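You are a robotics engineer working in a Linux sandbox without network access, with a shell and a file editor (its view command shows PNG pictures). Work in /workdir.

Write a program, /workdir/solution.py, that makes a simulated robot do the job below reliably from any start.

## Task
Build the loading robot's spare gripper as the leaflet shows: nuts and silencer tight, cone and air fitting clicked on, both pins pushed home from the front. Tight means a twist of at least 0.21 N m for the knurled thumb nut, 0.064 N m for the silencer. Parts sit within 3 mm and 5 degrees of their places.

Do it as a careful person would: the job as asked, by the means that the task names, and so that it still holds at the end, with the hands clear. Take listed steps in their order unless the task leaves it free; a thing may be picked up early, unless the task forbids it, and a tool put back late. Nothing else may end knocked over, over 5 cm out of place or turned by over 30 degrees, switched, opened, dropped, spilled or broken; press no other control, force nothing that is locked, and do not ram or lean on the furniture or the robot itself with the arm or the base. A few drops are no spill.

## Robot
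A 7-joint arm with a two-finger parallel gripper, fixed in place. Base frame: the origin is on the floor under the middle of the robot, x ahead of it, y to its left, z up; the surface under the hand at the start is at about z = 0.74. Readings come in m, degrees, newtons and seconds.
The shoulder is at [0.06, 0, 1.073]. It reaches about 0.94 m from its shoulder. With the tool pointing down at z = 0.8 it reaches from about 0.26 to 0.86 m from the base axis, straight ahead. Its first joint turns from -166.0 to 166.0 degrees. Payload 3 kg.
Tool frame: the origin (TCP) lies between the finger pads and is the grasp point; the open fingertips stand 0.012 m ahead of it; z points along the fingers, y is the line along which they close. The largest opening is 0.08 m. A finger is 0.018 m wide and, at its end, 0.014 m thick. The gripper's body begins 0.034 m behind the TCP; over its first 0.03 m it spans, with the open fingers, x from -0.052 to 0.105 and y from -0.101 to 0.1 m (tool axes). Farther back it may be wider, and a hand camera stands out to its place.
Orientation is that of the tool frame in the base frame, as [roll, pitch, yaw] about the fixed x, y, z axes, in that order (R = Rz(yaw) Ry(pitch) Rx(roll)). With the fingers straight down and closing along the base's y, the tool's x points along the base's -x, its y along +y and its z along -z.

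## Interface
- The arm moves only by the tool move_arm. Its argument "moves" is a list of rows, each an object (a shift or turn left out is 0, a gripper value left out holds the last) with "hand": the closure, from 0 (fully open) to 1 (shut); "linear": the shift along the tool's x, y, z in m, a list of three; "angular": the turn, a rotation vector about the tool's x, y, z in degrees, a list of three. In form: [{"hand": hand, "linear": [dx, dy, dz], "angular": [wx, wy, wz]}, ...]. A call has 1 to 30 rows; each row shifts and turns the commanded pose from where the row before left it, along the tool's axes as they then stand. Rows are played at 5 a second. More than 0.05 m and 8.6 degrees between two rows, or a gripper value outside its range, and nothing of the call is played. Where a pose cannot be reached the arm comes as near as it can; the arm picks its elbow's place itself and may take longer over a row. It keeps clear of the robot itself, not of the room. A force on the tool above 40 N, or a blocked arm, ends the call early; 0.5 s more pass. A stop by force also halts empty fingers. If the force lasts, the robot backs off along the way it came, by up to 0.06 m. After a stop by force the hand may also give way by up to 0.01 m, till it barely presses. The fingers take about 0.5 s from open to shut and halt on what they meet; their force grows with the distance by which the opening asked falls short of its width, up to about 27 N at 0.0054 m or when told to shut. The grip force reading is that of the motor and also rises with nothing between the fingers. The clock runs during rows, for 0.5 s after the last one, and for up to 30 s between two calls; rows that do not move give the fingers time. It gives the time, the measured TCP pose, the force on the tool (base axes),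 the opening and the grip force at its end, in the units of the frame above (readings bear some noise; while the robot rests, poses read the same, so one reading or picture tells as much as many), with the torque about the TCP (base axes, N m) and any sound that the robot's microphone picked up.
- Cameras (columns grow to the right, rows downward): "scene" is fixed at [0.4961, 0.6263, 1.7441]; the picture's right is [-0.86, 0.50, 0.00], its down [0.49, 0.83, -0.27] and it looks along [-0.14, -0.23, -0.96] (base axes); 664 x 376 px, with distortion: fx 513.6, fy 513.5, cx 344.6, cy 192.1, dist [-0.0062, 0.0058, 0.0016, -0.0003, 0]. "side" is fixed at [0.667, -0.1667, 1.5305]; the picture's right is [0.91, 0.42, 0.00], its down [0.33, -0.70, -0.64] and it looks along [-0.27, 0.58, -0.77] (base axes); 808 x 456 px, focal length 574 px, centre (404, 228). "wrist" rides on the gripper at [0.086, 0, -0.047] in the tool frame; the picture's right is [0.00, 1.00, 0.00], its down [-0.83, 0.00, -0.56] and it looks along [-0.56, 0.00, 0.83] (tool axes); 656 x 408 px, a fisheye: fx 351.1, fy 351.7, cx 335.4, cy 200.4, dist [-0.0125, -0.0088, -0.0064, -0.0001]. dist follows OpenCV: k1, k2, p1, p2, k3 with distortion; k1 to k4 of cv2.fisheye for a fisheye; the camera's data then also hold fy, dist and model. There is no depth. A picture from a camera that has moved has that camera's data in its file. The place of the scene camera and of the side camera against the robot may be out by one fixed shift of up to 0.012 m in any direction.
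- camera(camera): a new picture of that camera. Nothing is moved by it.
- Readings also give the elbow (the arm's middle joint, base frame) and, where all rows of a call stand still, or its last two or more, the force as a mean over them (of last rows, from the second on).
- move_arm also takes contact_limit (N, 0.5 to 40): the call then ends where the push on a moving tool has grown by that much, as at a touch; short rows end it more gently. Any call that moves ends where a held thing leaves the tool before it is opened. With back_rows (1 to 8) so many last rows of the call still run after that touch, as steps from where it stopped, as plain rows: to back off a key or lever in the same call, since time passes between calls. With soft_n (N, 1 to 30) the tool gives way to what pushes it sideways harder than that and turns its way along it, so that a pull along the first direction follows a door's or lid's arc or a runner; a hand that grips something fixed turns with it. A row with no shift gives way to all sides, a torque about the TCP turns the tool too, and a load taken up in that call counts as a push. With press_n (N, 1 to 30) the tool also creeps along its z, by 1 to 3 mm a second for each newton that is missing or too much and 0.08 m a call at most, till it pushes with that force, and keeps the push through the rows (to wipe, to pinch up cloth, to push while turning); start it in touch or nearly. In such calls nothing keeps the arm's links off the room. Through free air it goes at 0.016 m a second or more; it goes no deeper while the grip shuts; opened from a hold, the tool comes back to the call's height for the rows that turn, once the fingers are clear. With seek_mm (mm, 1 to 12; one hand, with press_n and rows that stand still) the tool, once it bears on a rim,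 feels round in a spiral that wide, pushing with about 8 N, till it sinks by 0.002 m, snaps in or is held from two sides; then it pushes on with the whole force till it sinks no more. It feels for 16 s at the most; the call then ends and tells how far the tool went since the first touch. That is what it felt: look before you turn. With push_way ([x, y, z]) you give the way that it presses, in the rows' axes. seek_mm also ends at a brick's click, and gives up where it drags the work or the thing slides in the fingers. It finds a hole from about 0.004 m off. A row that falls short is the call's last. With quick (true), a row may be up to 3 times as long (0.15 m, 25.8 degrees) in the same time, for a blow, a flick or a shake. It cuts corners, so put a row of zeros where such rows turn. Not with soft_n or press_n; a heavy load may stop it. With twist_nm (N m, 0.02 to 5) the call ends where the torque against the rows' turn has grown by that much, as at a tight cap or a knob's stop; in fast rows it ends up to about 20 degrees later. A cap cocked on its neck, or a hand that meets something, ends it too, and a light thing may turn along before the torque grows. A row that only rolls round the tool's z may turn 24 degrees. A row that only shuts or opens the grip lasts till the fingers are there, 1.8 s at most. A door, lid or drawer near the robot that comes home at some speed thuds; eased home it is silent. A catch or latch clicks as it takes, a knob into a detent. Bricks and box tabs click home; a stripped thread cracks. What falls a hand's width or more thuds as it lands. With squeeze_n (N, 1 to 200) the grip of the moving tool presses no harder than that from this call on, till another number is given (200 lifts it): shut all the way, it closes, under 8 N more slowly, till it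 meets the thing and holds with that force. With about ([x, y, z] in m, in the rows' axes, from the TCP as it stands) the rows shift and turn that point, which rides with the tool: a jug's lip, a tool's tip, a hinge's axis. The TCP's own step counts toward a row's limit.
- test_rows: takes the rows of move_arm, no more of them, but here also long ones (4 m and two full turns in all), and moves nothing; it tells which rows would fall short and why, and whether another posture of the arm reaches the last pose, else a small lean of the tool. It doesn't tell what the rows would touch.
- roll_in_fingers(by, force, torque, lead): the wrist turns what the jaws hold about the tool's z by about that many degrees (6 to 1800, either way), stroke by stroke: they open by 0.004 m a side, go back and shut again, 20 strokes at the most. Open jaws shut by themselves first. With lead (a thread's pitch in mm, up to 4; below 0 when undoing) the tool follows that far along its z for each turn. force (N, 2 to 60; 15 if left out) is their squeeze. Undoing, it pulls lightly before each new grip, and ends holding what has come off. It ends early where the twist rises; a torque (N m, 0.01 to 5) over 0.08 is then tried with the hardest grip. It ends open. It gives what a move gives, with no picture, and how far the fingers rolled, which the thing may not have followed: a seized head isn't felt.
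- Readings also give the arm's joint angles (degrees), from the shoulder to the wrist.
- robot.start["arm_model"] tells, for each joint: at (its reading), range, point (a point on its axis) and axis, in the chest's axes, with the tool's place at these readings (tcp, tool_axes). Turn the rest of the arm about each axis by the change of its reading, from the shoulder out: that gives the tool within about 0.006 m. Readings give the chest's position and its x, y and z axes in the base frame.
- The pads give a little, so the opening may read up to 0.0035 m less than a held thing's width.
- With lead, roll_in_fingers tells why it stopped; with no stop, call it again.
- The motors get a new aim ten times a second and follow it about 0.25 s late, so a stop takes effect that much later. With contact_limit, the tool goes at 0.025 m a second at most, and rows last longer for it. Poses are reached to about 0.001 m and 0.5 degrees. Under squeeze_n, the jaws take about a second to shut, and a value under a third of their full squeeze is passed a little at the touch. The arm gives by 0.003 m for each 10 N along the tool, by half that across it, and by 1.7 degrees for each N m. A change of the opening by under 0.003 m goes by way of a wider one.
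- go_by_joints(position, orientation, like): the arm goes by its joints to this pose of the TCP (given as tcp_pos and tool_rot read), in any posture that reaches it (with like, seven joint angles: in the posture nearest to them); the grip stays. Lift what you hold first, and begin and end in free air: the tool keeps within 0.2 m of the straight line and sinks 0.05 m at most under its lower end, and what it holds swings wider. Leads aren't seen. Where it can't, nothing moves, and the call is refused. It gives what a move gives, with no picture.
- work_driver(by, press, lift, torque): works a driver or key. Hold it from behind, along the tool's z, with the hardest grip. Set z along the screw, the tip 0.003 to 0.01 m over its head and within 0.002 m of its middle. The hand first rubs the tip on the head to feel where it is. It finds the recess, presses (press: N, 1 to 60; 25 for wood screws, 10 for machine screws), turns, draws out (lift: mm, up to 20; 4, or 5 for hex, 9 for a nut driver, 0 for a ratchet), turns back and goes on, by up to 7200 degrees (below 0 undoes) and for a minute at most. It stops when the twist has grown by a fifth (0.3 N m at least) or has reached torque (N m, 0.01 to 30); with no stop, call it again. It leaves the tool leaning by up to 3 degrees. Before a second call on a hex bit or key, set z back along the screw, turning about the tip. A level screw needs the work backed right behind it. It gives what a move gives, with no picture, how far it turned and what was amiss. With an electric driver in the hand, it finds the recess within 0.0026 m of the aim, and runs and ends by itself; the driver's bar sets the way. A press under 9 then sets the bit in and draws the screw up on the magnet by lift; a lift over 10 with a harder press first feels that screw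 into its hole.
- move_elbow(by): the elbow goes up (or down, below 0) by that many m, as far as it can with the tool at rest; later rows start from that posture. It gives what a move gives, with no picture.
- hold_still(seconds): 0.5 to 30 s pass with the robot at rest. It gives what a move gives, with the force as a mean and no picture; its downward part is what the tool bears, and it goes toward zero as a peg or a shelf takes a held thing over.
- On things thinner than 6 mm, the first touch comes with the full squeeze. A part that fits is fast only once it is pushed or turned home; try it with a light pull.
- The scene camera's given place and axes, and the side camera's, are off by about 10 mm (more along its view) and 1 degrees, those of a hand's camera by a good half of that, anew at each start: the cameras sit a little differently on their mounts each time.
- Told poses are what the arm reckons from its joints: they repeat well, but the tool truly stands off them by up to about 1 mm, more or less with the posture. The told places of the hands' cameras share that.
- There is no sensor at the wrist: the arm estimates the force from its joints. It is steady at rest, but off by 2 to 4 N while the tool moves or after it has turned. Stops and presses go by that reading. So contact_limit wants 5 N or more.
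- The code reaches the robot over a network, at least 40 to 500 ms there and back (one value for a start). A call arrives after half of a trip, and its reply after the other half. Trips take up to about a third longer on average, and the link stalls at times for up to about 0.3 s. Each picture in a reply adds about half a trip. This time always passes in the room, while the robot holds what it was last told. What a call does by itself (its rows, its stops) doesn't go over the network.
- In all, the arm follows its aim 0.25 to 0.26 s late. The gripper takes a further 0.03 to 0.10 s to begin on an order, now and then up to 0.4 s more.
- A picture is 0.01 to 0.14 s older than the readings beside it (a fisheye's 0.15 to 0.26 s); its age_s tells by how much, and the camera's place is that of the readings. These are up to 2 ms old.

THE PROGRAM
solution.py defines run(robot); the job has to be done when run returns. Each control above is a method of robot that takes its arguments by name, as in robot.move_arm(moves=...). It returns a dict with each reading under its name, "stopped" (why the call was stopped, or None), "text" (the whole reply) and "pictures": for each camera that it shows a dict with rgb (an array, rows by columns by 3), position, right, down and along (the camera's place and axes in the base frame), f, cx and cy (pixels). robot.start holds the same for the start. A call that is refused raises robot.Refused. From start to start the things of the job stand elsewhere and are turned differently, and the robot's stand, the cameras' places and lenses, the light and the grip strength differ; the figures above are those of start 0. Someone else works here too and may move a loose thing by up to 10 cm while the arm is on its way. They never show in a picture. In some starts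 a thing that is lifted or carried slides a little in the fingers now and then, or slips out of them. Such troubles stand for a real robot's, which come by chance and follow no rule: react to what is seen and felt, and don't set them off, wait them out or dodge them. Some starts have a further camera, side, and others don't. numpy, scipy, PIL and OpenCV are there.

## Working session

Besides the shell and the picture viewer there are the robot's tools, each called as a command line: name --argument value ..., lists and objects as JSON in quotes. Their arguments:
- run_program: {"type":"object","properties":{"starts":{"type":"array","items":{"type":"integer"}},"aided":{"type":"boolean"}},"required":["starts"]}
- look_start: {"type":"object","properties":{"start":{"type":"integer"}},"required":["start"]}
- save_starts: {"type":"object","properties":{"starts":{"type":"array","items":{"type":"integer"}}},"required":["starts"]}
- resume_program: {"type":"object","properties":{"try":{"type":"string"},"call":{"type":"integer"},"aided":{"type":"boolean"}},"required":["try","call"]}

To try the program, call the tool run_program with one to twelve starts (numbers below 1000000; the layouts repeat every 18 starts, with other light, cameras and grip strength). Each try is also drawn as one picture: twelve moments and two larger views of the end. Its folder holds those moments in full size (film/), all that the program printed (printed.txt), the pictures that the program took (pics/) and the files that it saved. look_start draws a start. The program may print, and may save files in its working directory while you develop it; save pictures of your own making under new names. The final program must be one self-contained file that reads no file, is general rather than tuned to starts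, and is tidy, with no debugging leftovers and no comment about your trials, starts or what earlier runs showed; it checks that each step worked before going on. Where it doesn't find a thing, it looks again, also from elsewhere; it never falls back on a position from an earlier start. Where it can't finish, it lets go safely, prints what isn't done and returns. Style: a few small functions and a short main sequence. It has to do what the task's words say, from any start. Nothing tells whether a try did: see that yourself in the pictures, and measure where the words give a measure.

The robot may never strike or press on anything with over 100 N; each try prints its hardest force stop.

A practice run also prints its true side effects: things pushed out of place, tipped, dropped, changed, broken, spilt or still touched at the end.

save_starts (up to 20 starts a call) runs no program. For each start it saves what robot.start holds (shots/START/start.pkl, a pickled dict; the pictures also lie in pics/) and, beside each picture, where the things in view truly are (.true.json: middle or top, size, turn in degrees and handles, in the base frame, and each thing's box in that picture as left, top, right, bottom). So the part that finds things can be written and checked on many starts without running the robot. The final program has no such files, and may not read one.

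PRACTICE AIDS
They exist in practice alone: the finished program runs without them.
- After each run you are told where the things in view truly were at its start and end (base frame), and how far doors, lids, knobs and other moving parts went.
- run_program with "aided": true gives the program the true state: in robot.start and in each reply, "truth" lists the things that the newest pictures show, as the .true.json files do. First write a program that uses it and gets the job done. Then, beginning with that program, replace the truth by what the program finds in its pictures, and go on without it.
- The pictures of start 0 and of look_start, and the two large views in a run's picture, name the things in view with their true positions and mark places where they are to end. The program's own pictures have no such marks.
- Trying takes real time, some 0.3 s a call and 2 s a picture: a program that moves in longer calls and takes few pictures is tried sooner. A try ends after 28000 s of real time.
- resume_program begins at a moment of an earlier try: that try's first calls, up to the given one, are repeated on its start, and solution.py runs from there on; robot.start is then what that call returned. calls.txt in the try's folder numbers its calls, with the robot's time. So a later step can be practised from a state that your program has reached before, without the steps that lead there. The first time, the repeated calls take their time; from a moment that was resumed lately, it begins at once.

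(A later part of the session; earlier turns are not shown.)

```bash
cd /workdir; cat src/a_geom.py src/b_parts.py
```

```text
"""Builds the spare gripper as its leaflet shows. Lengths are in mm and angles in degrees."""
import copy
import functools
import itertools
from collections import Counter, namedtuple

import cv2
import numpy as np
from scipy.optimize import least_squares
from scipy.spatial import ConvexHull, cKDTree
from scipy.spatial.transform import Rotation

X, Y, Z = np.eye(3)
COLOURS = ('', 'blue', 'red', 'brass', 'bronze', 'orange', 'black', 'grey', 'cream', 'paper')


class Trouble(Exception):
    """A step that did not work."""


# ---------------------------------------------------------------- poses

def shift(x=0.0, y=0.0, z=0.0):
    T = np.eye(4)
    T[:3, 3] = x, y, z
    return T


def turn(x=0.0, y=0.0, z=0.0):
    T = np.eye(4)
    T[:3, :3] = Rotation.from_rotvec([x, y, z], degrees=True).as_matrix()
    return T


def frame(axes, origin):
    T = shift(*origin)
    T[:3, :3] = axes
    return T


def nudge(v):
    """The pose given by three shifts and a rotation vector."""
    return shift(*v[:3]) @ turn(*v[3:6])


def gap(A, B):
    """The shifts and rotation vector that lead from A to B, in A's axes."""
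    T = np.linalg.inv(A) @ B
    return np.r_[T[:3, 3], Rotation.from_matrix(T[:3, :3]).as_rotvec(degrees=True)]


def carry(T, points):
    return np.asarray(points, float) @ T[:3, :3].T + T[:3, 3]


def unit(v):
    return v / np.maximum(np.linalg.norm(v, axis=-1, keepdims=True), 1e-9)


def heading(v):
    return np.degrees(np.arctan2(v[1], v[0]))


def wrap(angle, period=360.0):
    return (angle + period / 2) % period - period / 2


inv = np.linalg.inv
norm = np.linalg.norm


# ---------------------------------------------------------------- shapes

class Solid:
    """A convex body of one colour, with points along its edges."""

    def __init__(self, colour, corners):
        self.colour, self.corners = colour, np.asarray(corners, float)
        hull = ConvexHull(self.corners)
        self.planes = np.unique(hull.equations.round(5), axis=0)
        normal, rows = hull.equations[:, :3], []
        for f, k in itertools.product(range(len(normal)), range(3)):
            g = hull.neighbors[f, k]
            if g > f and normal[f] @ normal[g] < 0.9999:
                a, b = self.corners[np.delete(hull.simplices[f], k)]
                n = max(1, round(norm(b - a) / 2.5))
                rows += [np.r_[a + (b - a) * (i + 0.5) / n, unit(b - a), normal[f], normal[g]] for i in range(n)]
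        self.edges = np.reshape(rows, (-1, 4, 3))
        self.faces, self.volume = self.corners[hull.simplices], hull.volume

    def skin(self, cell):
        """Points all over the surface."""
        points = []
        for a, b, c in self.faces:
            u, v = np.meshgrid(*[np.linspace(0, 1, int(norm(p - a) / cell) + 2) for p in (b, c)])
            points.append(a + np.outer(u[u + v <= 1], b - a) + np.outer(v[u + v <= 1], c - a))
        points = np.vstack(points)
        return points[np.unique((points / cell).round(), axis=0, return_index=True)[1]]

    def distance(self, points):
        return (points @ self.planes[:, :3].T + self.planes[:, 3]).max(-1)

    def clearance(self, points, far):
        """How near the nearest of the points comes, up to far."""
        close = ((points > self.corners.min(0) - far) & (points < self.corners.max(0) + far)).all(1)
        return self.distance(points[close]).min(initial=far)

    def hides(self, points, eye):
        """Which of the points this body hides from the eye."""
        outside = points @ self.planes[:, :3].T + self.planes[:, 3] + 0.05
        rate = (eye - points) @ self.planes[:, :3].T
        t = -outside / np.where(abs(rate) < 1e-9, 1e-9, rate)
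        return np.where(rate < 0, t, 0).max(1) < np.where(rate >= 0, t, 1).min(1)


def circle(radius, z=0.0, n=32):
    a = np.arange(n) * 2 * np.pi / n
    return np.c_[radius * np.cos(a), radius * np.sin(a), np.full(n, z)]


def lathe(colour, *profile, at=np.eye(4)):
    """A turned body from (radius, height) pairs."""
    return Solid(colour, carry(at, np.vstack([circle(r, z) for r, z in profile])))


def block(colour, xs, ys, zs):
    return Solid(colour, list(itertools.product(xs, ys, zs)))


def rim(radius, at):
    """Edge points of a circle on a flat face, such as the mouth of a hole."""
    out = circle(1.0, n=int(np.clip(radius * 3, 16, 48)))
    up = np.tile(at[:3, 2], (len(out), 1))
    return np.stack([carry(at, out * radius), np.cross(up, out @ at[:3, :3].T), up, np.zeros_like(up)], 1)


def seam(a, b, normal):
    """Edge points of a straight line on a flat face."""
    a, b = np.array(a, float), np.array(b, float)
    return np.array([[point, unit(b - a), normal, 0 * normal] for point in np.linspace(a, b, round(norm(b - a)))])


class Shape:
    """A part, as convex bodies and the rims of its holes. One can see into a bore from the top."""

    def __init__(self, solids, rims=(), bore=0):
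        self.solids, self.bore = solids, bore
        self.edges = np.concatenate([s.edges for s in solids] + list(rims))
        self.colours = np.array([COLOURS.index(s.colour) for s in solids for _ in s.edges] + [0 for r in rims for _ in r])
        self.corners = np.vstack([s.corners for s in solids])
        self.skin = np.vstack([s.skin(np.clip(np.ptp(s.corners, axis=0).max() / 30, 1.5, 8)) for s in solids])
        self.mass = np.average([s.corners.mean(0) for s in solids], 0, [s.volume for s in solids])
        self.middle = (self.corners.min(0) + self.corners.max(0)) / 2

    def hides(self, points, eye):
        hidden = np.any([s.hides(points, eye) for s in self.solids], axis=0)
        if self.bore:
            mouth = points + (eye - points) * (self.corners[:, 2].max() - points[:, 2:]) / (eye[2] - points[:, 2:])
            hidden &= np.maximum(norm(mouth[:, :2], axis=1), norm(points[:, :2], axis=1)) > self.bore - 1
        return hidden

    def around(self, point, radius):
        """The same shape with only the edges near a point."""
        part, keep = copy.copy(self), norm(self.edges[:, 0] - point, axis=1) < radius
        part.edges, part.colours = self.edges[keep], self.colours[keep]
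        return part

    def seen_from(self, eye):
        """The edge points that the eye sees: which they are, and whether each lies on the outline."""
        point, _, a, b = self.edges.transpose(1, 0, 2)
        sight = unit(eye - point)
        fa, fb = (a * sight).sum(1), (b * sight).sum(1)
        flat = self.colours == 0
        outline = ((fa > 0) != (fb > 0)) & ~flat
        crease = (fa > 0.25) & (flat | (fb > 0.25) & ((a * b).sum(1) < 0.5))
        index = np.flatnonzero(outline | crease)
        index = index[~self.hides(point[index], eye)]
        return index, outline[index]


# ---------------------------------------------------------------- the kit
# A part goes in along its -z. The base's origin is under its boss, on its top face; its front is -y.

def chamfered(colour, x, y, z0, z1, cut):
    return Solid(colour, [(sx * (x - c), sy * (y - c), z) for sx in (-1, 1) for sy in (-1, 1)
                          for c, z in ((0, z0), (0, z1 - cut), (cut, z1))])


SIDES = (-1, 1)
BENCH = -32.0
PORT_X, PORT_Y, STUD_X, POCKET_X = 60.0, -54.0, 80.0, 31.0

BASE = Shape(
    [block('grey', (-96, 96), (-72, 36), (-22, 0)), block('grey', (-113.5, 113.5), (-79.5, 48.5), (BENCH, -22)),
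     lathe('grey', (18.4, 0), (18.4, 14.5), (15.5, 17.5))]
    + [lathe('grey', (7, 0), (7, 67), at=shift(s * STUD_X)) for s in SIDES]
    + [lathe('grey', (3.9, 67), (3.9, 88.8), (2.5, 90.3), at=shift(s * STUD_X)) for s in SIDES],
    [rim(r, shift(s * PORT_X, PORT_Y)) for s in SIDES for r in (4.3, 9.1, 12.0)])

SHAPES = {
    'fitting': Shape([lathe('brass', (3, 0), (3.9, 1.5), (3.9, 8.8)), lathe('brass', (7.9, 8.8), (7.9, 15.2)),
                      lathe('black', (7.4, 15.2), (7.4, 31.2)), lathe('blue', (8.5, 31.2), (8.5, 35.6))],
                     [rim(2.8, shift(z=35.6))]),
    'silencer': Shape([lathe('brass', (3, 0), (3.9, 1.5), (3.9, 8.8)), lathe('brass', (8.5, 8.8), (8.5, 20.8)),
                       lathe('bronze', (7.4, 20.8), (6, 37), (4, 39))]),
    'collar': Shape([lathe('black', (25.3, 0), (25.3, 8))], [rim(19, shift(z=8)), rim(19, turn(x=180))]),
    'barrel': Shape([lathe('blue', (23.4, 0), (23.4, 58))], [rim(19, shift(z=58)), rim(19, turn(x=180))], bore=19),
    'piston': Shape([lathe('grey', (18.4, 0), (18.4, 14)), lathe('grey', (5.7, 14), (5.7, 110), (3.7, 112))]),
    'spring': Shape([lathe('red', (10.2, 0.8), (10.2, 31.2))]),
    'head': Shape([block('orange', (-96.2, 96.2), (-22, 22), (0, 13.7))]
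                  + [block('orange', (s * 18.5, s * 43.6), (-22, 22), (13.7, 36)) for s in SIDES],
                  [rim(9.4, shift(z=13.7))] + [rim(4.7, shift(s * STUD_X, 0, 13.7)) for s in SIDES]
                  + [rim(3.6, shift(s * POCKET_X, t * 22, 25) @ turn(x=-90 * t)) for s in SIDES for t in SIDES]),
    'nut': Shape([lathe('brass', (9, 0), (9, 7.2)), lathe('brass', (14.1, 7.2), (14.1, 20.6))],
                 [rim(4.3, shift(z=20.6)), rim(4.3, turn(x=180))]),
    'bush': Shape([lathe('brass', (8.8, 0), (8.8, 12)), lathe('brass', (12.3, 12), (12.3, 37.4))],
                  [rim(6, shift(z=37.4)), rim(6, turn(x=180))]),
    'cone': Shape([lathe('black', (12, 0), (12, 17.7), (5.4, 27.6))]),
    'jaw': Shape([block('grey', (-5.9, 5.9), (-11.5, 11.5), (0.5, 21)), chamfered('grey', 4, 15.8, 21, 85.2, 2)],
                 [rim(3.5, shift(0, t * 11.5, 10.8) @ turn(x=-90 * t)) for t in SIDES]),
    'pin': Shape([lathe('grey', (1, 0), (2.9, 4.9), (2.9, 47.9)), lathe('red', (7.5, 47.9), (7.5, 74.4))]),
    'pad': Shape([block('black', (-8.4, 8.4), (-20.4, 20.4), (0, 33.8))]),
    'stand': Shape([block('cream', (-105, 105), (-31.7, 31.7), (0, 4))]
                   + [block('cream', (x - 12, x + 12), (-18, 18), (4, 20)) for x in (-80, -20)]
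                   + [lathe('cream', (10.5, 4), (10.5, 15.8), at=shift(x)) for x in (35, 85)]),
    'rack': Shape([block('cream', (-55, 55), (-40, 40), (0, 8))]
                  + [block('cream', (s * 22, s * 38), (19, 28), (8, 13)) for s in SIDES]
                  + [block('cream', (x - 1.5, x + 1.5), (-30, -16), (8, 10.5)) for x in (-37.5, -22.5, 22.5, 37.5)]),
    'leaflet': Shape([Solid('paper', [(sx * 210, y + 0.55 * up, 0.835 * up)
                                      for sx in SIDES for y in (0, 3) for up in (0, 300)])]),
    'base': BASE,
}
KIT = dict(fitting=1, silencer=1, collar=1, barrel=1, piston=1, spring=1, head=1, nut=2, bush=1, cone=1,
           jaw=2, pin=2, pad=2)
FLAT_SIDED = ('head', 'jaw', 'pad')
EITHER_END_UP = ('collar', 'barrel', 'spring')


class Thing:
    def __init__(self, kind, pose, score=1.0):
        self.kind, self.shape, self.pose, self.score = kind, SHAPES[kind], pose, score

    @property
    def middle(self):
        return carry(self.pose, self.shape.middle)

    def overlaps(self, other):
        points = carry(inv(other.pose) @ self.pose, self.shape.skin[::3])
        return np.mean(np.min([solid.distance(points) for solid in other.shape.solids], axis=0) < 1) > 0.15
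```

```bash
cd /workdir; cat src/c_view.py src/d_arm.py
```

```text
# ---------------------------------------------------------------- pictures

def sample(image, pixels):
    flat = np.asarray(pixels, np.float32).reshape(-1, 2)
    rows = np.vstack([flat, np.zeros((1000 - len(flat) % 1000, 2), np.float32)]).reshape(-1, 1000, 2)
    values = cv2.remap(image, rows, None, cv2.INTER_CUBIC, borderMode=cv2.BORDER_CONSTANT)
    return values.reshape((-1,) + image.shape[2:])[:len(flat)].reshape(pixels.shape[:-1] + image.shape[2:])


def ramp(x, low, high):
    return np.clip((x - low) / (high - low), 0, 1)


def stains_of(rgb, mat):
    """For each of COLOURS, how much each pixel has it. Hues and brightness count against the mat's near by."""
    r, g, b = np.moveaxis(np.log((rgb + 8) / (mat + 8), dtype=np.float32), 2, 0)
    warmth, pallor, light = r - b, (r + b) / 2 - g, (r + g + b) / 3
    bare = np.float32((abs(warmth) < 0.08) & (abs(pallor) < 0.035) & (light > -0.6))
    light -= cv2.blur(light * bare, (151, 151)) / (cv2.blur(bare, (151, 151)) + 0.02)
    warm, ruddy, plain = ramp(warmth, 0.32, 0.5), ramp(pallor, 0.22, 0.36), ramp(abs(warmth), 0.45, 0.25)
    yellowish, pale = ramp(pallor + 0.2 * warmth, 0.18, 0.1), ramp(pallor, 0.025, 0.06) * plain
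    maps = {'': 0 * light,
            'blue': ramp(-warmth, 0.25, 0.55),
            'red': warm * ruddy,
            'brass': warm * yellowish,
            'bronze': warm * (1 - ruddy) * ramp(warmth, 1.2, 1.0),
            'orange': ramp(warmth, 0.45, 0.7) * (1 - ruddy) * (1 - yellowish),
            'black': np.maximum(pale * ramp(light, -0.35, -0.65), plain * ramp(light, -0.55, -0.85)),
            'grey': pale * ramp(warmth, 0.11, 0.05) * ramp(light, -1.05, -0.8),
            'cream': pale * ramp(warmth, 0.05, 0.11) * ramp(light, -0.7, -0.45),
            'paper': pale * ramp(light, -0.7, -0.45)}
    return np.array([255 * maps[colour] for colour in COLOURS], np.uint8)


class View:
    """A picture of the wrist camera. Its true pose is the told one times the mount's error."""

    def __init__(self, picture, opening, mount, mat):
        self.picture, self.opening = picture, opening
        axes = Rotation.from_matrix(np.c_[picture['right'], picture['down'], picture['along']]).as_matrix()
        self.told = frame(axes, np.array(picture['position']) * 1000)
        self.pose = self.told @ mount
        self.focal = np.array([picture['f'], picture['fy']])
        self.centre = np.array([picture['cx'], picture['cy']])
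        self.bend = np.r_[picture['dist'][::-1], 1]
        rgb = cv2.GaussianBlur(picture['rgb'].astype(np.float32), (0, 0), 0.6)
        self.tone = 2 * rgb - rgb.mean(2, keepdims=True)
        self.stains = stains_of(cv2.GaussianBlur(rgb, (0, 0), 0.6), mat)
        self.free = self.beside_fingers(opening, CAMERA @ mount)
        self.screens = []

    def beside_fingers(self, opening, camera):
        """A mask of the pixels that show the room."""
        free = np.zeros(self.tone.shape[:2], np.uint8)
        free[3:-3, 3:-3] = 1
        rows, columns = np.indices(free.shape)
        free[np.hypot(columns - self.centre[0], rows - self.centre[1]) > 0.96 * self.focal[0]] = 0
        for finger in finger_corners(opening, 1.0):
            cv2.fillConvexPoly(free, cv2.convexHull(self.pixels(carry(inv(camera), finger)).astype(np.int32)), 0)
        return free

    def unmasked(self):
        view = copy.copy(self)
        view.free = np.ones_like(self.free)
        return view

    def pixels(self, points):
        """Where points given in the camera's frame show."""
        r = np.hypot(points[..., 0], points[..., 1])
        angle = np.minimum(np.arctan2(r, points[..., 2]), 1.35)
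        bent = angle * np.polyval(self.bend, angle * angle) / np.maximum(r, 1e-9)
        return self.centre + self.focal * points[..., :2] * bent[..., None]

    def project(self, points):
        return self.pixels(carry(inv(self.pose), points))

    def cells(self, pixels):
        """The row and column of each pixel."""
        return tuple(np.clip(pixels[..., 1 - k] + 0.5, 0, self.free.shape[k] - 1).astype(int) for k in (0, 1))

    def shows(self, pixels):
        return self.free[self.cells(pixels)] > 0

    def stain(self, colour, points):
        """How much each point has the colour (an index into COLOURS), and whether it is in sight."""
        cells = self.cells(self.project(points))
        return self.stains[(colour,) + cells] / 255, self.free[cells] > 0

    def edges_of(self, shape, T):
        """The edge points in sight of a shape posed at T in the camera's frame, and whether each is on its outline."""
        index, outer = shape.seen_from(inv(T)[:3, 3])
        for screen in self.screens:
            into = inv(screen.pose) @ self.pose
            keep = ~screen.shape.hides(carry(into @ T, shape.edges[index, 0]), into[:3, 3])
            index, outer = index[keep], outer[keep]
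        return index, outer

    def outline(self, shape, T):
        """The same as indices, pixels and normals."""
        index, _ = self.edges_of(shape, T)
        point, tangent = shape.edges[index, 0], shape.edges[index, 1]
        at = self.pixels(carry(T, point))
        along = unit(self.pixels(carry(T, point + 0.1 * tangent)) - at)
        return index, at, np.c_[-along[:, 1], along[:, 0]]

    def edges_near(self, shape, T, reach):
        """The picture's edges within reach of a shape's: index, pixel, normal and weight of each."""
        index, at, normal = self.outline(shape, T)
        steps = np.arange(-reach - 1, reach + 1.01, 0.5)
        line = at[:, None] + steps[:, None] * normal[:, None]
        keep = self.shows(line).all(1)
        index, at, normal = index[keep], at[keep], normal[keep]
        profile = sample(self.tone, line[keep])
        slope = norm(profile[:, 2:] - profile[:, :-2], axis=2)
        before, here, after, steps = slope[:, :-2], slope[:, 1:-1], slope[:, 2:], steps[2:-2]
        peak = (here >= before) & (here > after)
        best = np.arange(len(at)), (np.sqrt(here) * peak * np.exp(-0.85 * (steps / reach) ** 2)).argmax(1)
        bulge = np.minimum(before[best] - 2 * here[best] + after[best], -1e-6)
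        offset = steps[best[1]] + np.clip(0.25 * (before[best] - after[best]) / bulge, -0.5, 0.5)
        return index, at + offset[:, None] * normal, normal, np.clip((here[best] - 4) / 20, 0, 1) * peak[best]


def fit(place, spread, reaches=(5, 3, 2, 1.5, 1.5)):
    """Lays shapes on the pictures' edges. place(x) lists (view, shape, pose in the camera's frame).

    x starts at zero and is expected within spread. Returns x and the share of edge points that agree.
    """
    x, prior = np.zeros(len(spread)), 1 / np.square(spread)
    for reach in reaches:
        found = [view.edges_near(shape, T, reach) for view, shape, T in place(x)]
        clear = np.concatenate([edge[3] for edge in found])

        def misses(x):
            return np.concatenate([((view.pixels(carry(T, shape.edges[i, 0])) - at) * normal).sum(1)
                                   for (view, shape, T), (i, at, normal, _) in zip(place(x), found)])

        miss = misses(x)
        J = np.array([(misses(x + 0.01 * e) - miss) / 0.01 for e in np.eye(len(x))]).T
        step = np.zeros(len(x))
        for _ in range(6):
            weight = clear / (1 + ((miss + J @ step) / (0.3 * reach)) ** 2)
            step = -np.linalg.solve(J.T * weight @ J + np.diag(prior), J.T @ (weight * miss) + prior * x)
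        x = x + step
    return x, np.sum((abs(miss + J @ step) < 0.9) & (clear > 0.15)) / max(len(miss), 12)


def colour_match(views, shape, T, offsets=np.zeros((1, 3)), band=1.6):
    """For each offset of a shape from T: how much of its colour lies just inside its outline, and just outside."""
    inside, outside, count = np.zeros((3, len(offsets)))
    for view in views:
        eye = (inv(T) @ view.pose)[:3, 3]
        index, outer = view.edges_of(shape, inv(view.pose) @ T)
        index = index[outer][::1 + outer.sum() // 50]
        point, tangent, a, b = shape.edges[index].transpose(1, 0, 2)
        out = band * unit(np.cross(tangent, point - eye))
        out *= np.sign((out * (a + b)).sum(1, keepdims=True))
        keep = ~shape.hides(eye + 3 * (point + out - eye), eye)
        (within, seen), (without, clear) = [
            view.stain(shape.colours[index[keep]], carry(T, (point + s * out)[keep]) + offsets[:, None]) for s in SIDES]
        seen &= clear
        inside, outside, count = inside + (within * seen).sum(1), outside + (without * seen).sum(1), count + seen.sum(1)
    return inside / (count + 3), outside / (count + 3)


# ---------------------------------------------------------------- the arm

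DOWN = turn(y=180)
CAMERA = shift(85.85, 0, -47.35) @ turn(y=-34.2) @ turn(z=90)
SHOULDER = np.array([60.0, 0.0, 1073.0])
FULL_OPENING = 80.0
GIVE = np.array([0.15, 0.15, 0.36])


def finger_corners(opening, margin=0.0):
    """The corners of the convex pieces of both fingers, in the tool's frame."""
    sections = ((12, 9, 0, 11), (-12, 9, 0, 15), (-36, 11, 2, 27))
    return [np.array([(sx * (x + margin), side * (opening / 2 + y), z + margin) for z, x, inner, outer in piece
                      for sx in SIDES for y in (inner - margin, outer + margin)])
            for side in SIDES for piece in (sections[:2], sections[1:])]


def hand_at(point, yaw, tilt=0.0):
    """The tool at a point, fingers down, its camera facing yaw; tilt swings the fingers that way."""
    return shift(*point) @ turn(z=yaw) @ turn(y=-tilt) @ DOWN


def looking_at(point, distance, yaw, tilt=0.0):
    T = hand_at(point, yaw, tilt)
    return shift(*(point - carry(T @ CAMERA, [0, 0, distance]))) @ T


def raised(T, z):
    return shift(z=max(z - T[2, 3], 0)) @ T


def wrist_roll(T):
    """How far the hand is turned from the middle of the last joint's range."""
    _, _, z, w = Rotation.from_matrix((T @ DOWN)[:3, :3]).as_quat()
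    return wrap(np.degrees(2 * np.arctan2(z, w)) - heading(T[:3, 3] - SHOULDER) - 45)


def between(A, B, step, swing):
    """Poses on the straight way from A to B, turning the way round that the wrist allows."""
    ends = []
    for T in (A, B):
        yaw = wrist_roll(T) + heading(T[:3, 3] - SHOULDER) + 45
        ends.append(np.r_[T[:3, 3], yaw, gap(turn(z=yaw), T @ DOWN)[3:]])
    way = ends[1] - ends[0]
    n = max(1, int(np.ceil(max(norm(way[:3]) / step, norm(way[3:]) / swing))))
    return [shift(*v[:3]) @ turn(z=v[3]) @ turn(*v[4:]) @ DOWN for v in ends[0] + np.outer(np.arange(1, n + 1) / n, way)]


def rows_through(start, targets, step=48.0, swing=8.2):
    poses = [start]
    for target in targets:
        poses += between(poses[-1], target, step, swing)
    gaps = [gap(A, B) for A, B in zip(poses, poses[1:])]
    return [{'linear': (g[:3] / 1000).tolist(), 'angular': g[3:].tolist()} for g in gaps]


class Arm:
    """Moves the tool by absolute poses and keeps the latest readings."""

    def __init__(self, robot):
        self.robot, self.mount, self.mat = robot, np.eye(4), np.array([120.0, 135.0, 115.0])
        self.sounds = ''
        self.read(robot.start)
        self.aim = self.pose

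    def read(self, reply):
        """Takes in a reply; True if its call ran to the end."""
        self.pose = frame(Rotation.from_euler('xyz', reply['tool_rot'], degrees=True).as_matrix(),
                          np.array(reply['tcp_pos']) * 1000)
        self.opening = reply['gripper_width'] * 1000
        self.force = np.array(reply.get('mean force', reply['wrist_force']))
        self.sounds += ''.join(line for line in reply.get('text', '').split('\n') if line.startswith('heard'))
        return not reply.get('stopped')

    def play(self, rows, aim, **options):
        """Plays rows that end at aim; False if something ended them early."""
        done = all(self.read(self.robot.move_arm(moves=rows[first:first + 30], **options))
                   for first in range(0, len(rows), 30))
        done = done and abs(gap(self.pose, aim)).max() < 8
        self.aim = aim if done else self.pose
        return done

    def move(self, *targets, step=48.0, rest=1, **options):
        return self.play(rows_through(self.aim, targets, step) + [{}] * rest, (self.aim, *targets)[-1], **options)

    def roll(self, angle, **options):
        """Turns the tool about its own z."""
        count = int(abs(angle) // 23) + 1
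        return self.play([{'angular': [0, 0, angle / count]}] * count, self.aim @ turn(z=angle), **options)

    def feel(self, target, step=2.0):
        """Goes slowly toward the target; False if it touched something on the way."""
        return self.move(target, step=step, contact_limit=6)

    def press(self, way, force, *targets, rest=6, **options):
        """Pushes along a way in the base frame, through the targets if any, and then eases off."""
        self.move(*targets, rest=rest, press_n=force, push_way=(way @ self.aim[:3, :3]).round(4).tolist(), **options)
        give = self.pose[:3, :3] @ (GIVE * (self.force @ self.pose[:3, :3]))
        self.aim = shift(*-give) @ self.pose
        pressed = self.pose
        self.move(pressed)
        return pressed

    def settle(self, target):
        """Takes out what the last move left of the way to the target."""
        for _ in range(3):
            if (abs(target - self.pose)[:3, 3] < 0.6).all() and abs(gap(self.pose, target)[3:]).max() < 0.45:
                break
            self.aim = self.pose
            if not self.move(target, contact_limit=7):
                break

    def travel(self, target, height):
        """Up to the height, across and down to the target."""
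        way = [raised(self.aim, height), raised(target, height), target]
        return self.move(*[T for T, last in zip(way, [self.aim] + way) if not np.allclose(T, last)])

    def reaches(self, *targets):
        try:
            return 'would fall short' not in self.robot.test_rows(moves=rows_through(self.aim, targets, 400.0, 45.0))
        except self.robot.Refused:
            return False

    def grip(self, opening, squeeze=200):
        """Sets the fingers' opening; False if a force stopped them."""
        rows = [{'hand': float(np.clip(1 - opening / FULL_OPENING, 0, 1))}]
        return self.play(rows, self.aim, squeeze_n=squeeze)

    def look(self):
        return View(self.robot.camera(camera='wrist')['pictures']['wrist'], self.opening, self.mount, self.mat)
```

```bash
cd /workdir; cat src/e_base.py src/f_find.py
```

```text
# ---------------------------------------------------------------- finding the base and the camera's mount

BENCH_GUESS = 740.0
OPEN_FINGERS = Shape([block('', (-1, 1), (-1, 1), (-61, -60))],
                     [seam((9, s * y, -4), (9, s * y, 7), X) for s in SIDES for y in (49.3, 54.3)]
                     + [seam((9, s * 43, 9.75), (9, s * 49, 9.75), X) for s in SIDES])


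def grid(T, xs, ys, cell):
    """The points of a rectangle in T's xy plane, as rows by columns."""
    x, y = np.meshgrid(np.arange(*xs, cell), np.arange(*ys, cell))
    return carry(T, np.dstack([x, y, 0 * x]))


def ports_in(view):
    """The middles of the blue and the yellow ring round the base's two ports, or None."""
    points = grid(shift(*view.pose[:2, 3], BENCH_GUESS - BENCH), (-350, 350), (-350, 350), 1.0)
    pixels = view.project(points)
    rgb = view.picture['rgb'][view.cells(pixels)] + 20.0
    blueness = (rgb[..., 2] - rgb[..., :2].mean(2)) / rgb.mean(2) * view.shows(pixels)
    r = np.hypot(*np.mgrid[-18:19, -18:19])
    bands = [(abs(r - middle) < 1.5).astype(np.float32) for middle in (10.5, 6.5, 15)]
    ring, inside, outside = [cv2.filter2D(blueness.astype(np.float32), -1, band / band.sum()) for band in bands]
    peaks = []
    for score in (ring - np.maximum(inside, outside), np.minimum(inside, outside) - ring):
        top = (score == cv2.dilate(score, np.ones((15, 15)))) & (score > 0.09)
        peaks.append(list(zip(score[top], outside[top], points[top])))
    pairs = [(a * b, p, q) for (a, by_p, p), (b, by_q, q) in itertools.product(*peaks)
             if abs(norm(p - q) - 2 * PORT_X) < 15 and abs(by_p - by_q) < 0.2 and abs(by_p + by_q) < 0.6]
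    return np.array(max(pairs, key=lambda pair: pair[0])[1:]) if pairs else None


def base_at(ports):
    return shift(*ports.mean(0)) @ turn(z=heading(ports[1] - ports[0])) @ shift(y=-PORT_Y)


def search_base(arm):
    """Sweeps over the bench, beginning where the scene camera looks, till the ports show."""
    scene = arm.robot.start['pictures']['scene']
    eye, along = np.array(scene['position']) * 1000, np.array(scene['along'])
    first = heading(eye + along * (BENCH_GUESS - eye[2]) / along[2] - SHOULDER)
    for radius, offset in itertools.product((470, 380, 580), (0, -30, 30, -60, 60, -90, 90)):
        azimuth = float(np.clip(first + offset, -130, 130))
        arm.travel(hand_at(carry(shift(SHOULDER[0]) @ turn(z=azimuth), [radius, 0, 1050]), azimuth, -15), 1050)
        ports = ports_in(arm.look())
        if ports is not None and (ports.mean(0) - SHOULDER) @ base_at(ports)[:3, 1] > 0:
            return base_at(ports)
    raise Trouble('the base is not to be seen')


def calibrate(views, base):
    """The base's pose and the camera's error on its mount, from pictures of the base."""
    seen = [(view, ports_in(view)) for view in views]
    seen = [(view, view.project(ports)) for view, ports in seen
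            if ports is not None and norm(base_at(ports)[:3, 3] - base[:3, 3]) < 30]
    if len(seen) < 4:
        raise Trouble('the base shows in too few pictures')
    spread = np.r_[10, 10, 10, 1e-3, 1e-3, 3, 8, 8, 12, 1, 1, 1]
    ports = [(s * PORT_X, PORT_Y, 0) for s in SIDES]

    def place(x):
        return [(view, BASE, inv(view.told @ nudge(x[6:])) @ base @ nudge(x[:6])) for view, _ in seen]

    def misses(x):
        return np.r_[np.ravel([view.pixels(carry(T, ports)) - at for (view, _, T), (_, at) in zip(place(x), seen)]),
                     x / spread]

    def with_fingers(x):
        return place(x) + [(view.unmasked(), OPEN_FINGERS, inv(CAMERA @ nudge(x[6:]))) for view in views]

    found = least_squares(misses, np.zeros(12), loss='soft_l1').x
    for scene, reaches in ((place, (3, 2, 1.5)), (with_fingers, (4, 3, 2, 1.5, 1.5))):
        fine, share = fit(lambda x: scene(found + x), spread, reaches)
        found = found + fine
    if share < 0.4:
        raise Trouble('the base does not look as it should')
    return base @ nudge(found[:6]), nudge(found[6:])


def circle_base(arm, base):
    """Pictures of the base from several sides and distances."""
    middle, facing = carry(base, [0, -35, 0]), heading(base[:3, 3] - SHOULDER)
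    views = []
    for distance, yaw, tilt in ((225, -80, -10), (235, -30, 15), (200, 0, -28), (235, 40, 12), (225, 100, -10)):
        arm.travel(looking_at(middle, distance, facing + yaw, tilt), base[2, 3] + 125)
        views.append(arm.look())
    return views


def overlook(base, x, y, tilt):
    """A pose for a picture of the bench from over a point in the base's frame, or as near to it as is in reach."""
    out = carry(base, [x, y, 0]) - SHOULDER
    radius, azimuth = np.clip(np.hypot(*out[:2]), 240, 560), heading(out)
    spot = carry(shift(SHOULDER[0]) @ turn(z=azimuth), [radius, 0, base[2, 3] + 275])
    return looking_at(spot, 0, azimuth, tilt)


def sweep(arm, base):
    spots = [(x, 30, -12) for x in (-400, -200, 0, 200, 400)] + [(x, -170, -22) for x in (340, 110, -110, -340)]
    views = []
    for spot in spots:
        arm.travel(overlook(base, *spot), base[2, 3] + 200)
        views.append(arm.look())
    return views


def mat_colour(views, base):
    points = grid(base @ shift(z=BENCH), (-420, 420), (-200, 120), 6.0).reshape(-1, 3)
    rgb = np.vstack([view.picture['rgb'][view.cells(pixels[view.shows(pixels)])] + 0.0
                     for view in views for pixels in [view.project(points)]])
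    greenness = (rgb[:, 1] + 8) / (rgb[:, ::2].max(1) + 8)
    return np.median(rgb[greenness > np.percentile(greenness, 40)], axis=0)


# ---------------------------------------------------------------- finding the parts

@functools.cache
def rests(kind):
    """The poses in which a part can rest on a level surface, the upright one first."""
    shape = SHAPES[kind]
    planes = ConvexHull(shape.corners).equations
    feet = shape.mass - (planes @ np.r_[shape.mass, 1])[:, None] * planes[:, :3]
    poses = {}
    for *down, height in planes[(feet @ planes[:, :3].T + planes[:, 3]).max(1) < 0.01]:
        axes = Rotation.align_vectors([-Z], [down])[0].as_matrix()
        poses[round(down[2], 1), round(abs(down[0])) if kind in FLAT_SIDED else 0] = frame(axes, -height * Z)
    return [poses[key] for key in sorted(poses) if key[0] < 1 or kind not in EITHER_END_UP + ('pad',)]


def key_solid(kind):
    """The piece of a part that is easiest to spot."""
    solids = [solid for solid in SHAPES[kind].solids if solid.volume > 800]
    return min(solids, key=lambda solid: COLOURS.index(solid.colour))


def ground(points, fixtures):
    """Bench points raised onto the plates that lie there, and which of them are clear of the leaflet."""
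    points, clear = points.copy(), np.ones(points.shape[:-1], bool)
    for fixture in fixtures:
        plate = fixture.shape.solids[0].corners
        local = carry(inv(fixture.pose), points)[..., :2]
        over = ((local > plate.min(0)[:2] - 2) & (local < plate.max(0)[:2] + 2)).all(-1)
        if fixture.kind == 'leaflet':
            clear &= ~over
        else:
            points[over, 2] = carry(fixture.pose, plate)[:, 2].max()
    return points, clear


def patches(views, colour, points, clear):
    """The groups of clear bench points over which most pictures show a colour."""
    share = np.zeros(points.shape[:2])
    for height in (5, 13, 35) if colour == 'blue' else (5, 13):
        votes, count = 0, 0.05
        for view in views:
            stain, seen = view.stain(COLOURS.index(colour), points + height * Z)
            weight = seen * np.minimum(300 / norm(points - view.pose[:3, 3], axis=2), 1.2) ** 4
            votes, count = votes + stain * weight, count + weight
        share = np.maximum(share, votes / count * clear)
    for contour in cv2.findContours(np.uint8(share > 0.58), cv2.RETR_EXTERNAL, cv2.CHAIN_APPROX_NONE)[0]:
        area = cv2.drawContours(np.zeros(share.shape, np.uint8), [contour], 0, 1, -1)
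        if 4 <= area.sum() < 3000:
            yield points[cv2.dilate(area, np.ones((3, 3))) > 0]


def best_views(views, point, count=4):
    """A few pictures that show a point from near by, and from different sides."""
    left, chosen = [view for view in views if view.shows(view.project(point))], []

    def cost(view):
        sight = view.pose[:3, 3] - point
        alike = max([unit(sight) @ unit(other.pose[:3, 3] - point) for other in chosen], default=0)
        return norm(sight) + 150 * max(alike, 0) ** 8 + 100 * (not view.shows(view.project(point + circle(35))).all())

    while left and len(chosen) < count:
        chosen.append(min(left, key=cost))
        left.remove(chosen[-1])
    return chosen


def best_fit(views, kind, poses, spots, band):
    """The thing whose colours match best among the poses, each moved to each of the spots."""
    middle, best = spots.mean(0), Thing(kind, poses[0], -1)
    for pose in poses:
        score = np.subtract(*colour_match(views, SHAPES[kind], shift(*middle) @ pose, spots - middle, band))
        if score.max() > best.score:
            best = Thing(kind, shift(*spots[score.argmax()]) @ pose, score.max())
    return best


def closer(views, thing, band):
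    """A thing found with a wide band round its outline, found again with a narrow one."""
    spin = 100 * band / np.ptp(thing.shape.corners, axis=0).max()
    poses = [turn(z=yaw) @ shift(*-thing.middle) @ thing.pose for yaw in np.linspace(-1.5, 1.5, 7) * spin]
    reach = (-1.5 * band, 1.51 * band)
    return best_fit(views, thing.kind, poses, grid(shift(*thing.middle), reach, reach, band * 0.3).reshape(-1, 3), 2.5)


def refined(views, thing, pivot, spread, reaches=(5, 3, 2, 1.5)):
    """The thing laid on the pictures' edges, with a score for how well edges and colours agree.

    spread tells how far it may be shifted along and turned about the axes of the pivot.
    """
    def pose(x):
        return pivot @ nudge(x) @ inv(pivot) @ thing.pose

    x, share = fit(lambda x: [(view, thing.shape, inv(view.pose) @ pose(x)) for view in views], spread, reaches)
    return Thing(thing.kind, pose(x), (share + np.subtract(*colour_match(views, thing.shape, pose(x)))[0]) / 2)


def stands(thing):
    return abs(thing.pose[2, 2]) > 0.97


def at_rest(views, thing, floor):
    """A resting thing refined, as far as its support leaves it free."""
    on_bench = stands(thing) and carry(thing.pose, thing.shape.corners)[:, 2].min() < floor + 1
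    lean = 0.02 if stands(thing) else 2.5
    return refined(views, thing, shift(*thing.middle), [4, 4, 0.1 if on_bench else 1.5, lean, lean, 5])


def guesses(views, kind, spots):
    """For each way that a part can rest, its likeliest pose with its key solid over one of the spots."""
    size = np.ptp(SHAPES[kind].corners, axis=0).max()
    band = np.clip(size / 25, 2.2, 8)
    spots = spots[np.unique((spots / (1.3 * band)).round(), axis=0, return_index=True)[1]]
    for rest in rests(kind):
        rest = shift(*-carry(rest, key_solid(kind).corners.mean(0))[:2]) @ rest
        upright = abs(rest[2, 2]) > 0.97
        turns = 1 if upright and kind not in FLAT_SIDED else 180 if upright else 360
        yaws = np.arange(0, turns, min(230 * band / size, 20))
        thing = best_fit(views, kind, [turn(z=yaw) @ rest for yaw in yaws], spots, band)
        if thing.score > 0.3:
            yield closer(views, thing, band) if band > 2.5 else thing


def parts_on(views, kinds, spots, floor):
    """What may stand on a patch of spots; where the best guess leaves many of them bare, more is looked for there."""
    for _ in range(3):
        near_by = best_views(views, spots.mean(0) + 15 * Z)
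        rough = sorted((thing for kind in kinds for thing in guesses(near_by[:3], kind, spots)), key=lambda t: -t.score)
        fine = [at_rest(near_by, thing, floor) for thing in rough[:5] if thing.score > rough[0].score - 0.25]
        yield from fine
        if not fine:
            break
        best = max(fine, key=lambda thing: thing.score)
        spots = spots[cKDTree(carry(best.pose, best.shape.skin)[:, :2]).query(spots[:, :2])[0] > 9]
        if len(spots) < 20:
            break


def find_parts(views, wanted, points, fixtures, known=()):
    """The parts on the bench points that match best: of each kind, as many as are wanted at the most."""
    floor, found, parts = points[0, 0, 2], [], []
    points, clear = ground(points, fixtures)
    for colour in {key_solid(kind).colour for kind in wanted}:
        kinds = [kind for kind in wanted if key_solid(kind).colour == colour]
        for spots in patches(views, colour, points, clear & ((colour != 'grey') | (points[..., 2] < floor + 20))):
            found += parts_on(views, kinds, spots, floor)
    for thing in sorted(found, key=lambda thing: -thing.score - 0.03 * (thing.pose[2, 2] > 0.97)):
        free = not any(thing.overlaps(other) for other in parts + list(known))
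        if free and thing.score > 0.42 and sum(part.kind == thing.kind for part in parts) < wanted[thing.kind]:
            parts.append(thing)
    return parts


def find_fixture(views, kind, base, xs, ys):
    """A rack or the leaflet, which stand roughly square to the base within the given part of its frame."""
    poses = [turn(z=heading(base[:3, 0]) + yaw) for yaw in range(-20, 21, 4)]
    spots = grid(base @ shift(z=BENCH), xs, ys, 12.0).reshape(-1, 3)
    return at_rest(views, closer(views, best_fit(views, kind, poses, spots, 9), 9), spots[0, 2])
```

```bash
cd /workdir; cat src/g_steps.py src/h_plan.py; cat dev/tools.py dev/rec.py dev/build.sh; cat /tmp/t14.py /tmp/t19.py
```

```text
# ---------------------------------------------------------------- the leaflet

# A part enters its host at depth over its seat, and the hand can take it to within short of the seat.
Step = namedtuple('Step', 'kind seat host depth short')
STEPS = [Step('fitting', shift(-PORT_X, PORT_Y, -8.8), 'base', 9, 0),
         Step('silencer', shift(PORT_X, PORT_Y, -8.8), 'base', 9, 3.3),
         Step('collar', shift(z=0.3), 'base', 17.5, 0),
         Step('barrel', shift(z=8.3), 'base', 9.5, 0),
         Step('piston', shift(z=16.3), 'barrel', 50, 0),
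         Step('spring', shift(z=30.3), 'piston', 98, 42),
         Step('head', shift(z=67.3), 'base', 61, 0),
         *[Step('nut', shift(s * STUD_X, 0, 81.3), 'base', 9, 7.3) for s in SIDES],
         Step('bush', shift(z=69.3), 'piston', 59, 0),
         Step('cone', shift(z=114.3), 'piston', 14, 0),
         *[Step('jaw', shift(s * POCKET_X, 0, 81.3), 'head', 22, 0) for s in SIDES],
         *[Step('pin', shift(s * POCKET_X, 25.9, 92.3) @ turn(x=90), 'head', 48, 18) for s in SIDES],
         *[Step('pad', shift(s * POCKET_X, 0, 136.3), 'jaw', 30, 0) for s in SIDES]]
CLICKING = ('fitting', 'cone')

# The TCP's height on the seated part, the turn it takes to seat it, the squeeze (N) and the twist (N m) to end at.
Thread = namedtuple('Thread', 'height turn squeeze twist')
THREADS = {'silencer': Thread(28.5, 950, 20, 0.15), 'nut': Thread(22, 2100, 30, 0.27)}


def alike(kind, pose):
    """The poses in which a part fits just the same, turned about its axis."""
    return [pose @ turn(z=angle) for angle in range(0, 360, 180 if kind in FLAT_SIDED else 15)]


# ---------------------------------------------------------------- choosing a grip

FINGER = Solid('', [(sx * x, y, z) for sx in SIDES for z, x, ys in ((12.2, 9.2, (0, 14)), (-34, 11, (0, 27))) for y in ys])
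BODY = [Solid('', [(sx * x, sy * 102, z) for sx in SIDES for sy in SIDES for z, x in ((-34, 19), (-108, 32))]),
        block('', (-53, -20), (-17, 17), (-84, -45)),
        Solid('', [(x, sy * 14, z) for sy in SIDES for x, z in ((74, -62), (96, -48), (110, -70), (88, -84))]),
        Solid('', [(x, sy * 6, z) for sy in SIDES for x, z in ((20, -93), (20, -104), (80, -68), (84, -79))]),
        Solid('', np.vstack([circle(r, z, 12) for r, z in ((46, -108), (94, -112), (94, -150))])),
        Solid('', np.vstack([circle(62, z, 12) for z in (-150, -280)]))]
HAND = np.vstack([solid.corners for solid in BODY] + finger_corners(FULL_OPENING / 2))

# Where the TCP may lie on a part (in its frame) and how wide the part is there along its x and y.
GRIPS = {
    'fitting': ([(0, 0, 24)], 15.8, 15.8),
    'silencer': ([(0, 0, 24), (0, 0, 16)], 17, 17),
    'collar': ([(0, 0, 14), (0, 0, 4)], 50.6, 50.6),
    'barrel': ([(0, 0, 46)], 46.8, 46.8),
    'piston': ([(0, 0, 99)], 11.8, 11.8),
    'spring': ([(0, 0, 30), (0, 0, 24)], 20.4, 20.4),
    'head': ([(s * 27, 0, 33) for s in SIDES], None, 44),
    'nut': ([(0, 0, 20), (0, 0, 14)], 28.6, 28.6),
    'bush': ([(0, 0, 34), (0, 0, 29)], 24.6, 24.6),
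    'cone': ([(0, 0, 14), (0, 0, 9)], 24, 24),
    'jaw': ([(0, 0, 74), (0, 0, 58)], 8, 31.6),
    'pin': ([(0, 0, 64), (0, 0, 69)], 15, 15),
    'pad': ([(0, 0, 27)], 16.8, 40.8),
}
SLACK = 9.0

Grip = namedtuple('Grip', 'hand width spot')


def lean(T):
    """How far the fingers point away from straight down."""
    return np.degrees(np.arccos(np.clip(-T[2, 2], -1, 1)))


def crowding(T, width, obstacles, floor, own=np.zeros((0, 3))):
    """A cost that grows as the hand at T, open by SLACK or shut on a width, comes near to things.

    It is infinite where the hand would touch them. The points of own may lie between the fingers.
    """
    points = carry(inv(T), obstacles)
    out = abs(points[:, 1]) - width / 2
    by_fingers = FINGER.clearance(np.c_[points[:, 0], out - np.clip(out, 0, SLACK / 2), points[:, 2]], 15)
    points = np.vstack([points[points[:, 2] < -10], carry(inv(T), own)])
    by_body = min(solid.clearance(points, 25) for solid in BODY)
    by_body = min(by_body, min(carry(T, solid.corners)[:, 2].min() for solid in BODY) - floor)
    if by_fingers < 1.2 or by_body < 2.5:
        return np.inf
    return 6 * np.exp(-by_fingers / 3) + 10 * np.exp(-by_body / 7)


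def strain(T):
    """A cost for poses near the ends of the arm's range."""
    wrist = carry(T, [0, 0, -210]) - SHOULDER
    if abs(wrist_roll(T)) > 148 or lean(T) > 78:
        return np.inf
    return (lean(T) / 30) ** 2 + ((wrist_roll(T) + 25) / 130) ** 2 + max(norm(wrist) - 720, 0) / 25


def near(points, T, radius=250):
    return points[norm(points[:, :2] - T[:2, 3], axis=1) < radius]


def fingertip_height(T, width):
    return min(carry(T, FINGER.corners * [1, s, 1] + [0, s * (width + SLACK) / 2, 0])[:, 2].min() for s in SIDES)


def grips(thing, obstacles, floor):
    """(cost, grip) for each way that the hand can close on a thing, cheapest first."""
    spots, width_x, width_y = GRIPS[thing.kind]
    found, own, obstacles = [], carry(thing.pose, thing.shape.skin[::3]), near(obstacles, thing.pose)
    yaws = range(0, 360, 90 if thing.kind in FLAT_SIDED else 15 if stands(thing) else 5)
    for spot, yaw, tilt in itertools.product(spots[:1] if stands(thing) else spots, yaws, range(-140, 141, 10)):
        T = thing.pose @ hand_at(spot, yaw, tilt)
        width = width_x if yaw % 180 == 90 else width_y
        if not width or lean(T) > 52 or abs(T[2, 1]) > 0.045 + 0.1 * (thing.kind in FLAT_SIDED) or np.isinf(strain(T)):
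            continue
        bite = T[2, 3] - fingertip_height(T, width)
        lever = abs(carry(inv(T) @ thing.pose, thing.shape.mass)[0]) * (not stands(thing))
        lifts = np.arange(max(floor + 2 + bite - T[2, 3], 0), 4.1 if stands(thing) else bite - 3.2, 1.5)
        costs = [crowding(shift(z=lift) @ T, width, obstacles, floor, own) + lift / 1.5 for lift in lifts]
        if np.isfinite(min(costs, default=np.inf)):
            found.append((min(costs) + strain(T) + lever / 25, Grip(shift(z=lifts[np.argmin(costs)]) @ T, width, spot)))
    return sorted(found, key=lambda option: option[0])


def placings(held, width, ends, depth, obstacles, floor):
    """(cost, end) for each end pose that a part can be brought to from depth above it, cheapest first."""
    found = []
    for end in ends:
        cost = strain(end @ inv(held)) + np.where(fingertip_height(end @ inv(held), width) < floor + 1.5, np.inf, 0)
        for by in (0, depth / 2):
            if np.isfinite(cost):
                cost += crowding(end @ shift(z=by) @ inv(held), width, near(obstacles, end), floor) / 2
        if np.isfinite(cost):
            found.append((cost, end))
    return sorted(found, key=lambda option: option[0])


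def plans(thing, ends, depth, obstacles, floor, count=8):
    """The few cheapest pairs of a grip on a thing and an end pose for it."""
    found = []
    for cost, grip in grips(thing, obstacles, floor)[:150]:
        if len(found) >= count and cost > found[count - 1][0]:
            break
        more = placings(inv(grip.hand) @ thing.pose, grip.width, ends, depth, obstacles, floor)[:2]
        found = sorted(found + [(cost + extra, grip, end) for extra, end in more], key=lambda option: option[0])
    return found[:count]
import glob,pickle,sys,time,json,os
sys.path.insert(0,'/workdir/dev')
for _f in sorted(glob.glob('/workdir/src/[a-z]_*.py')): exec(compile(open(_f).read(),_f,'exec'))
from mont import mont
np.set_printoptions(suppress=True,precision=2,linewidth=170)
def raw(run,k): return pickle.load(open(f'/workdir/runs/{run}/v{k:03d}.pkl','rb'))
def view(run,k,mount=np.eye(4),mat=np.array([120.,135,115])):
    d=raw(run,k); return View(d['pic'],d['o']['gripper_width']*1000,mount,mat)
def bgr(v): return v.picture['rgb'][...,::-1].astype('uint8').copy()
def overlay(v,items,scale=2,box=None):
    im=cv2.resize(bgr(v),None,fx=scale,fy=scale,interpolation=cv2.INTER_CUBIC); U=[]
    for s,T in items:
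        idx,u,n=v.outline(s,inv(v.pose)@T); o=v.edges_of(s,inv(v.pose)@T)[1]; U.append(u)
        for p,oo in zip(u,o): cv2.circle(im,tuple(int(a) for a in (p+.5)*scale*16-8),12,(0,255,255) if oo else (255,0,255),-1,cv2.LINE_AA,4)
    if box:
        c=(U[0].min(0)+U[0].max(0))/2*scale; c=np.clip(c,box//2,np.array(im.shape[1::-1])-box//2).astype(int)
        im=im[c[1]-box//2:c[1]+box//2,c[0]-box//2:c[0]+box//2]
    return im
RUNS={s:f'011_start{s}' for s in (2,4,5,6,8,9,10,11,13,14,15,16)}
RUNS.update({s:f'005_start{s}' for s in (0,3,7,12)}); RUNS.update({1:'006_start1',17:'006_start17'})
RUNS=dict(sorted(RUNS.items()))
def cal(s): return pickle.load(open(f'/workdir/runs/{RUNS[s]}/cal2.pkl','rb'))
def survey(s):
    base,mount,n=cal(s); V=[view(RUNS[s],k,mount) for k in range(n-14,n)]; mat=mat_colour(V,base); return base,mount,[View(v.picture,v.opening,mount,mat) for v in V]
KIND = {'seal collar': 'collar', 'cylinder barrel': 'barrel', 'piston': 'piston', 'return spring': 'spring', 'gripper head': 'head', 'rod bush': 'bush',
        'gripper jaw': 'jaw', 'lock pin': 'pin', 'jaw pad': 'pad', 'drive cone': 'cone', 'knurled thumb nut': 'nut', 'air fitting': 'fitting'}
def truth(s):
    L={}
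    for f in glob.glob(f'/workdir/shots/{s}/pics/*.true.json'):
        for t in json.load(open(f))['things']: L[(t['name'],tuple(t['centre']))]=t
    return list(L.values())
def true_things(s,base):
    L=[]
    for t in truth(s):
        k=KIND[t['name']]; T=shift(*np.array(t['centre'])*1000)@turn(z=t['yaw'])
        if k=='pin': T=T@turn(x=90)
        L.append((k,T@shift(*-SHAPES[k].middle),t))
    return L


import pickle as _pk, time as _tm
class Rec:
    """dev wrapper: logs calls and stores wrist pictures"""
    def __init__(s, r): s.r = r; s.start = r.start; s.Refused = r.Refused; s.n = 0; s.k = 0; s.last = r.start; s.truth = r.start.get('truth'); s.log = open('log.txt', 'w')
    def __getattr__(s, name):
        def f(**kw):
            o = getattr(s.r, name)(**kw); s.k += 1
            if o.get('truth'): s.truth = o['truth']
            if 'tcp_pos' in o: s.last = o
            if name == 'camera':
                _pk.dump({'pic': o['pictures'][kw['camera']], 'o': {k: v for k, v in s.last.items() if k != 'pictures'}, 'truth': o.get('truth'), 'call': s.k}, open('v%03d.pkl' % s.n, 'wb')); 
                s.log.write(f'#{s.k} picture v{s.n:03d}\n'); s.n += 1
            else:
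                lines = [l for l in o['text'].split('\n') if not l.startswith(('chest', 'elbow', 'joints allow'))]
                s.log.write(f"#{s.k} {name} n={len(kw.get('moves', []))} { {k: v for k, v in kw.items() if k != 'moves'} } " + ' | '.join(lines) + '\n')
            s.log.flush()
            return o
        return f
#!/bin/bash
# build.sh [extra dev files...]
cd /workdir; cat src/[a-y]_*.py "$@" > solution.py; python3 -c "import ast;ast.parse(open('solution.py').read())"
exec(open('dev/tools.py').read())
for s in map(int,sys.argv[1:]):
    b,m,V=survey(s); t0=time.time(); floor=b[2,3]+BENCH
    F=[find_fixture(V[5:],k,b,xs,ys) for k,xs,ys in (('stand',(180,350),(0,150)),('rack',(140,300),(-200,-50)),('leaflet',(-200,200),(80,340)))]
    B=Thing('base',b)
    P=grid(b@shift(z=BENCH),(-480,460),(-270,330),3.0)
    parts=find_parts(V,{k:9 for k in KIT},P,[B]+F,[B]); allp=parts; parts=[p for k in KIT for p in [q for q in allp if q.kind==k][:KIT[k]]]; print('  false',[(p.kind,carry(inv(b),p.middle).round().tolist(),round(float(p.score),2)) for p in allp if p not in parts])
    pickle.dump((b,[(t.kind,t.pose,t.score) for t in F+parts]),open(f'/tmp/found{s}.pkl','wb'))
    TT=true_things(s,b); out=[]; errs=[]
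    for k,T,t in TT:
        c=np.array(t['centre'])*1000; L=[p for p in parts if p.kind==k]
        p=min(L,key=lambda p:norm(p.middle-c)) if L else None
        if p is None or norm(p.middle-c)>3 or p.score<0.6 or 0: out.append((k,carry(inv(b),c).round().tolist(),t['tilt'],p and ((p.middle-c).round(1).tolist(),round(float(p.score),2),round(float(p.pose[2,2]),2))))
        elif p: errs.append(norm(p.middle-c))
    sil=[(carry(inv(b),p.middle).round(1).tolist(),round(float(p.pose[2,2]),2),round(float(p.score),2)) for p in parts if p.kind=='silencer']
    print(s,len(parts),'t',round(time.time()-t0),'maxerr',round(max(errs),1),out,flush=True)
exec(open('dev/tools.py').read())
for s in map(int,sys.argv[1:]):
    b,L=pickle.load(open(f'/tmp/found{s}.pkl','rb')); floor=b[2,3]+BENCH
    L=[Thing(k,T@shift(z=74.4)@turn(x=180) if k=='pin' else T) for k,T,_ in L]+[Thing('base',b)]; built=[]; out=[]; t0=time.time()
    for st in STEPS:
        t=[x for x in L if x.kind==st.kind][0]; L.remove(t)
        obs=np.vstack([carry(x.pose,x.shape.skin) for x in L+built])
        P=plans(t,alike(st.kind,b@st.seat@shift(z=st.short)),st.depth-st.short,obs,floor)
        if P:
            c,g,e=P[0]; H=e@inv(t.pose)@g.hand
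            if c>4.5 or lean(H)>5 or lean(g.hand)>5: out.append(f'{st.kind} c{c:.1f} l{lean(g.hand):.0f}/{lean(H):.0f} r{wrist_roll(g.hand):.0f}/{wrist_roll(H):.0f} tip{fingertip_height(g.hand,g.width)-floor:.1f} w{g.width} z{g.spot[2]}')
        else: out.append(st.kind.upper()+' NONE')
        built.append(Thing(st.kind,b@st.seat))
    print(s,round(time.time()-t0),'; '.join(out),flush=True)
```

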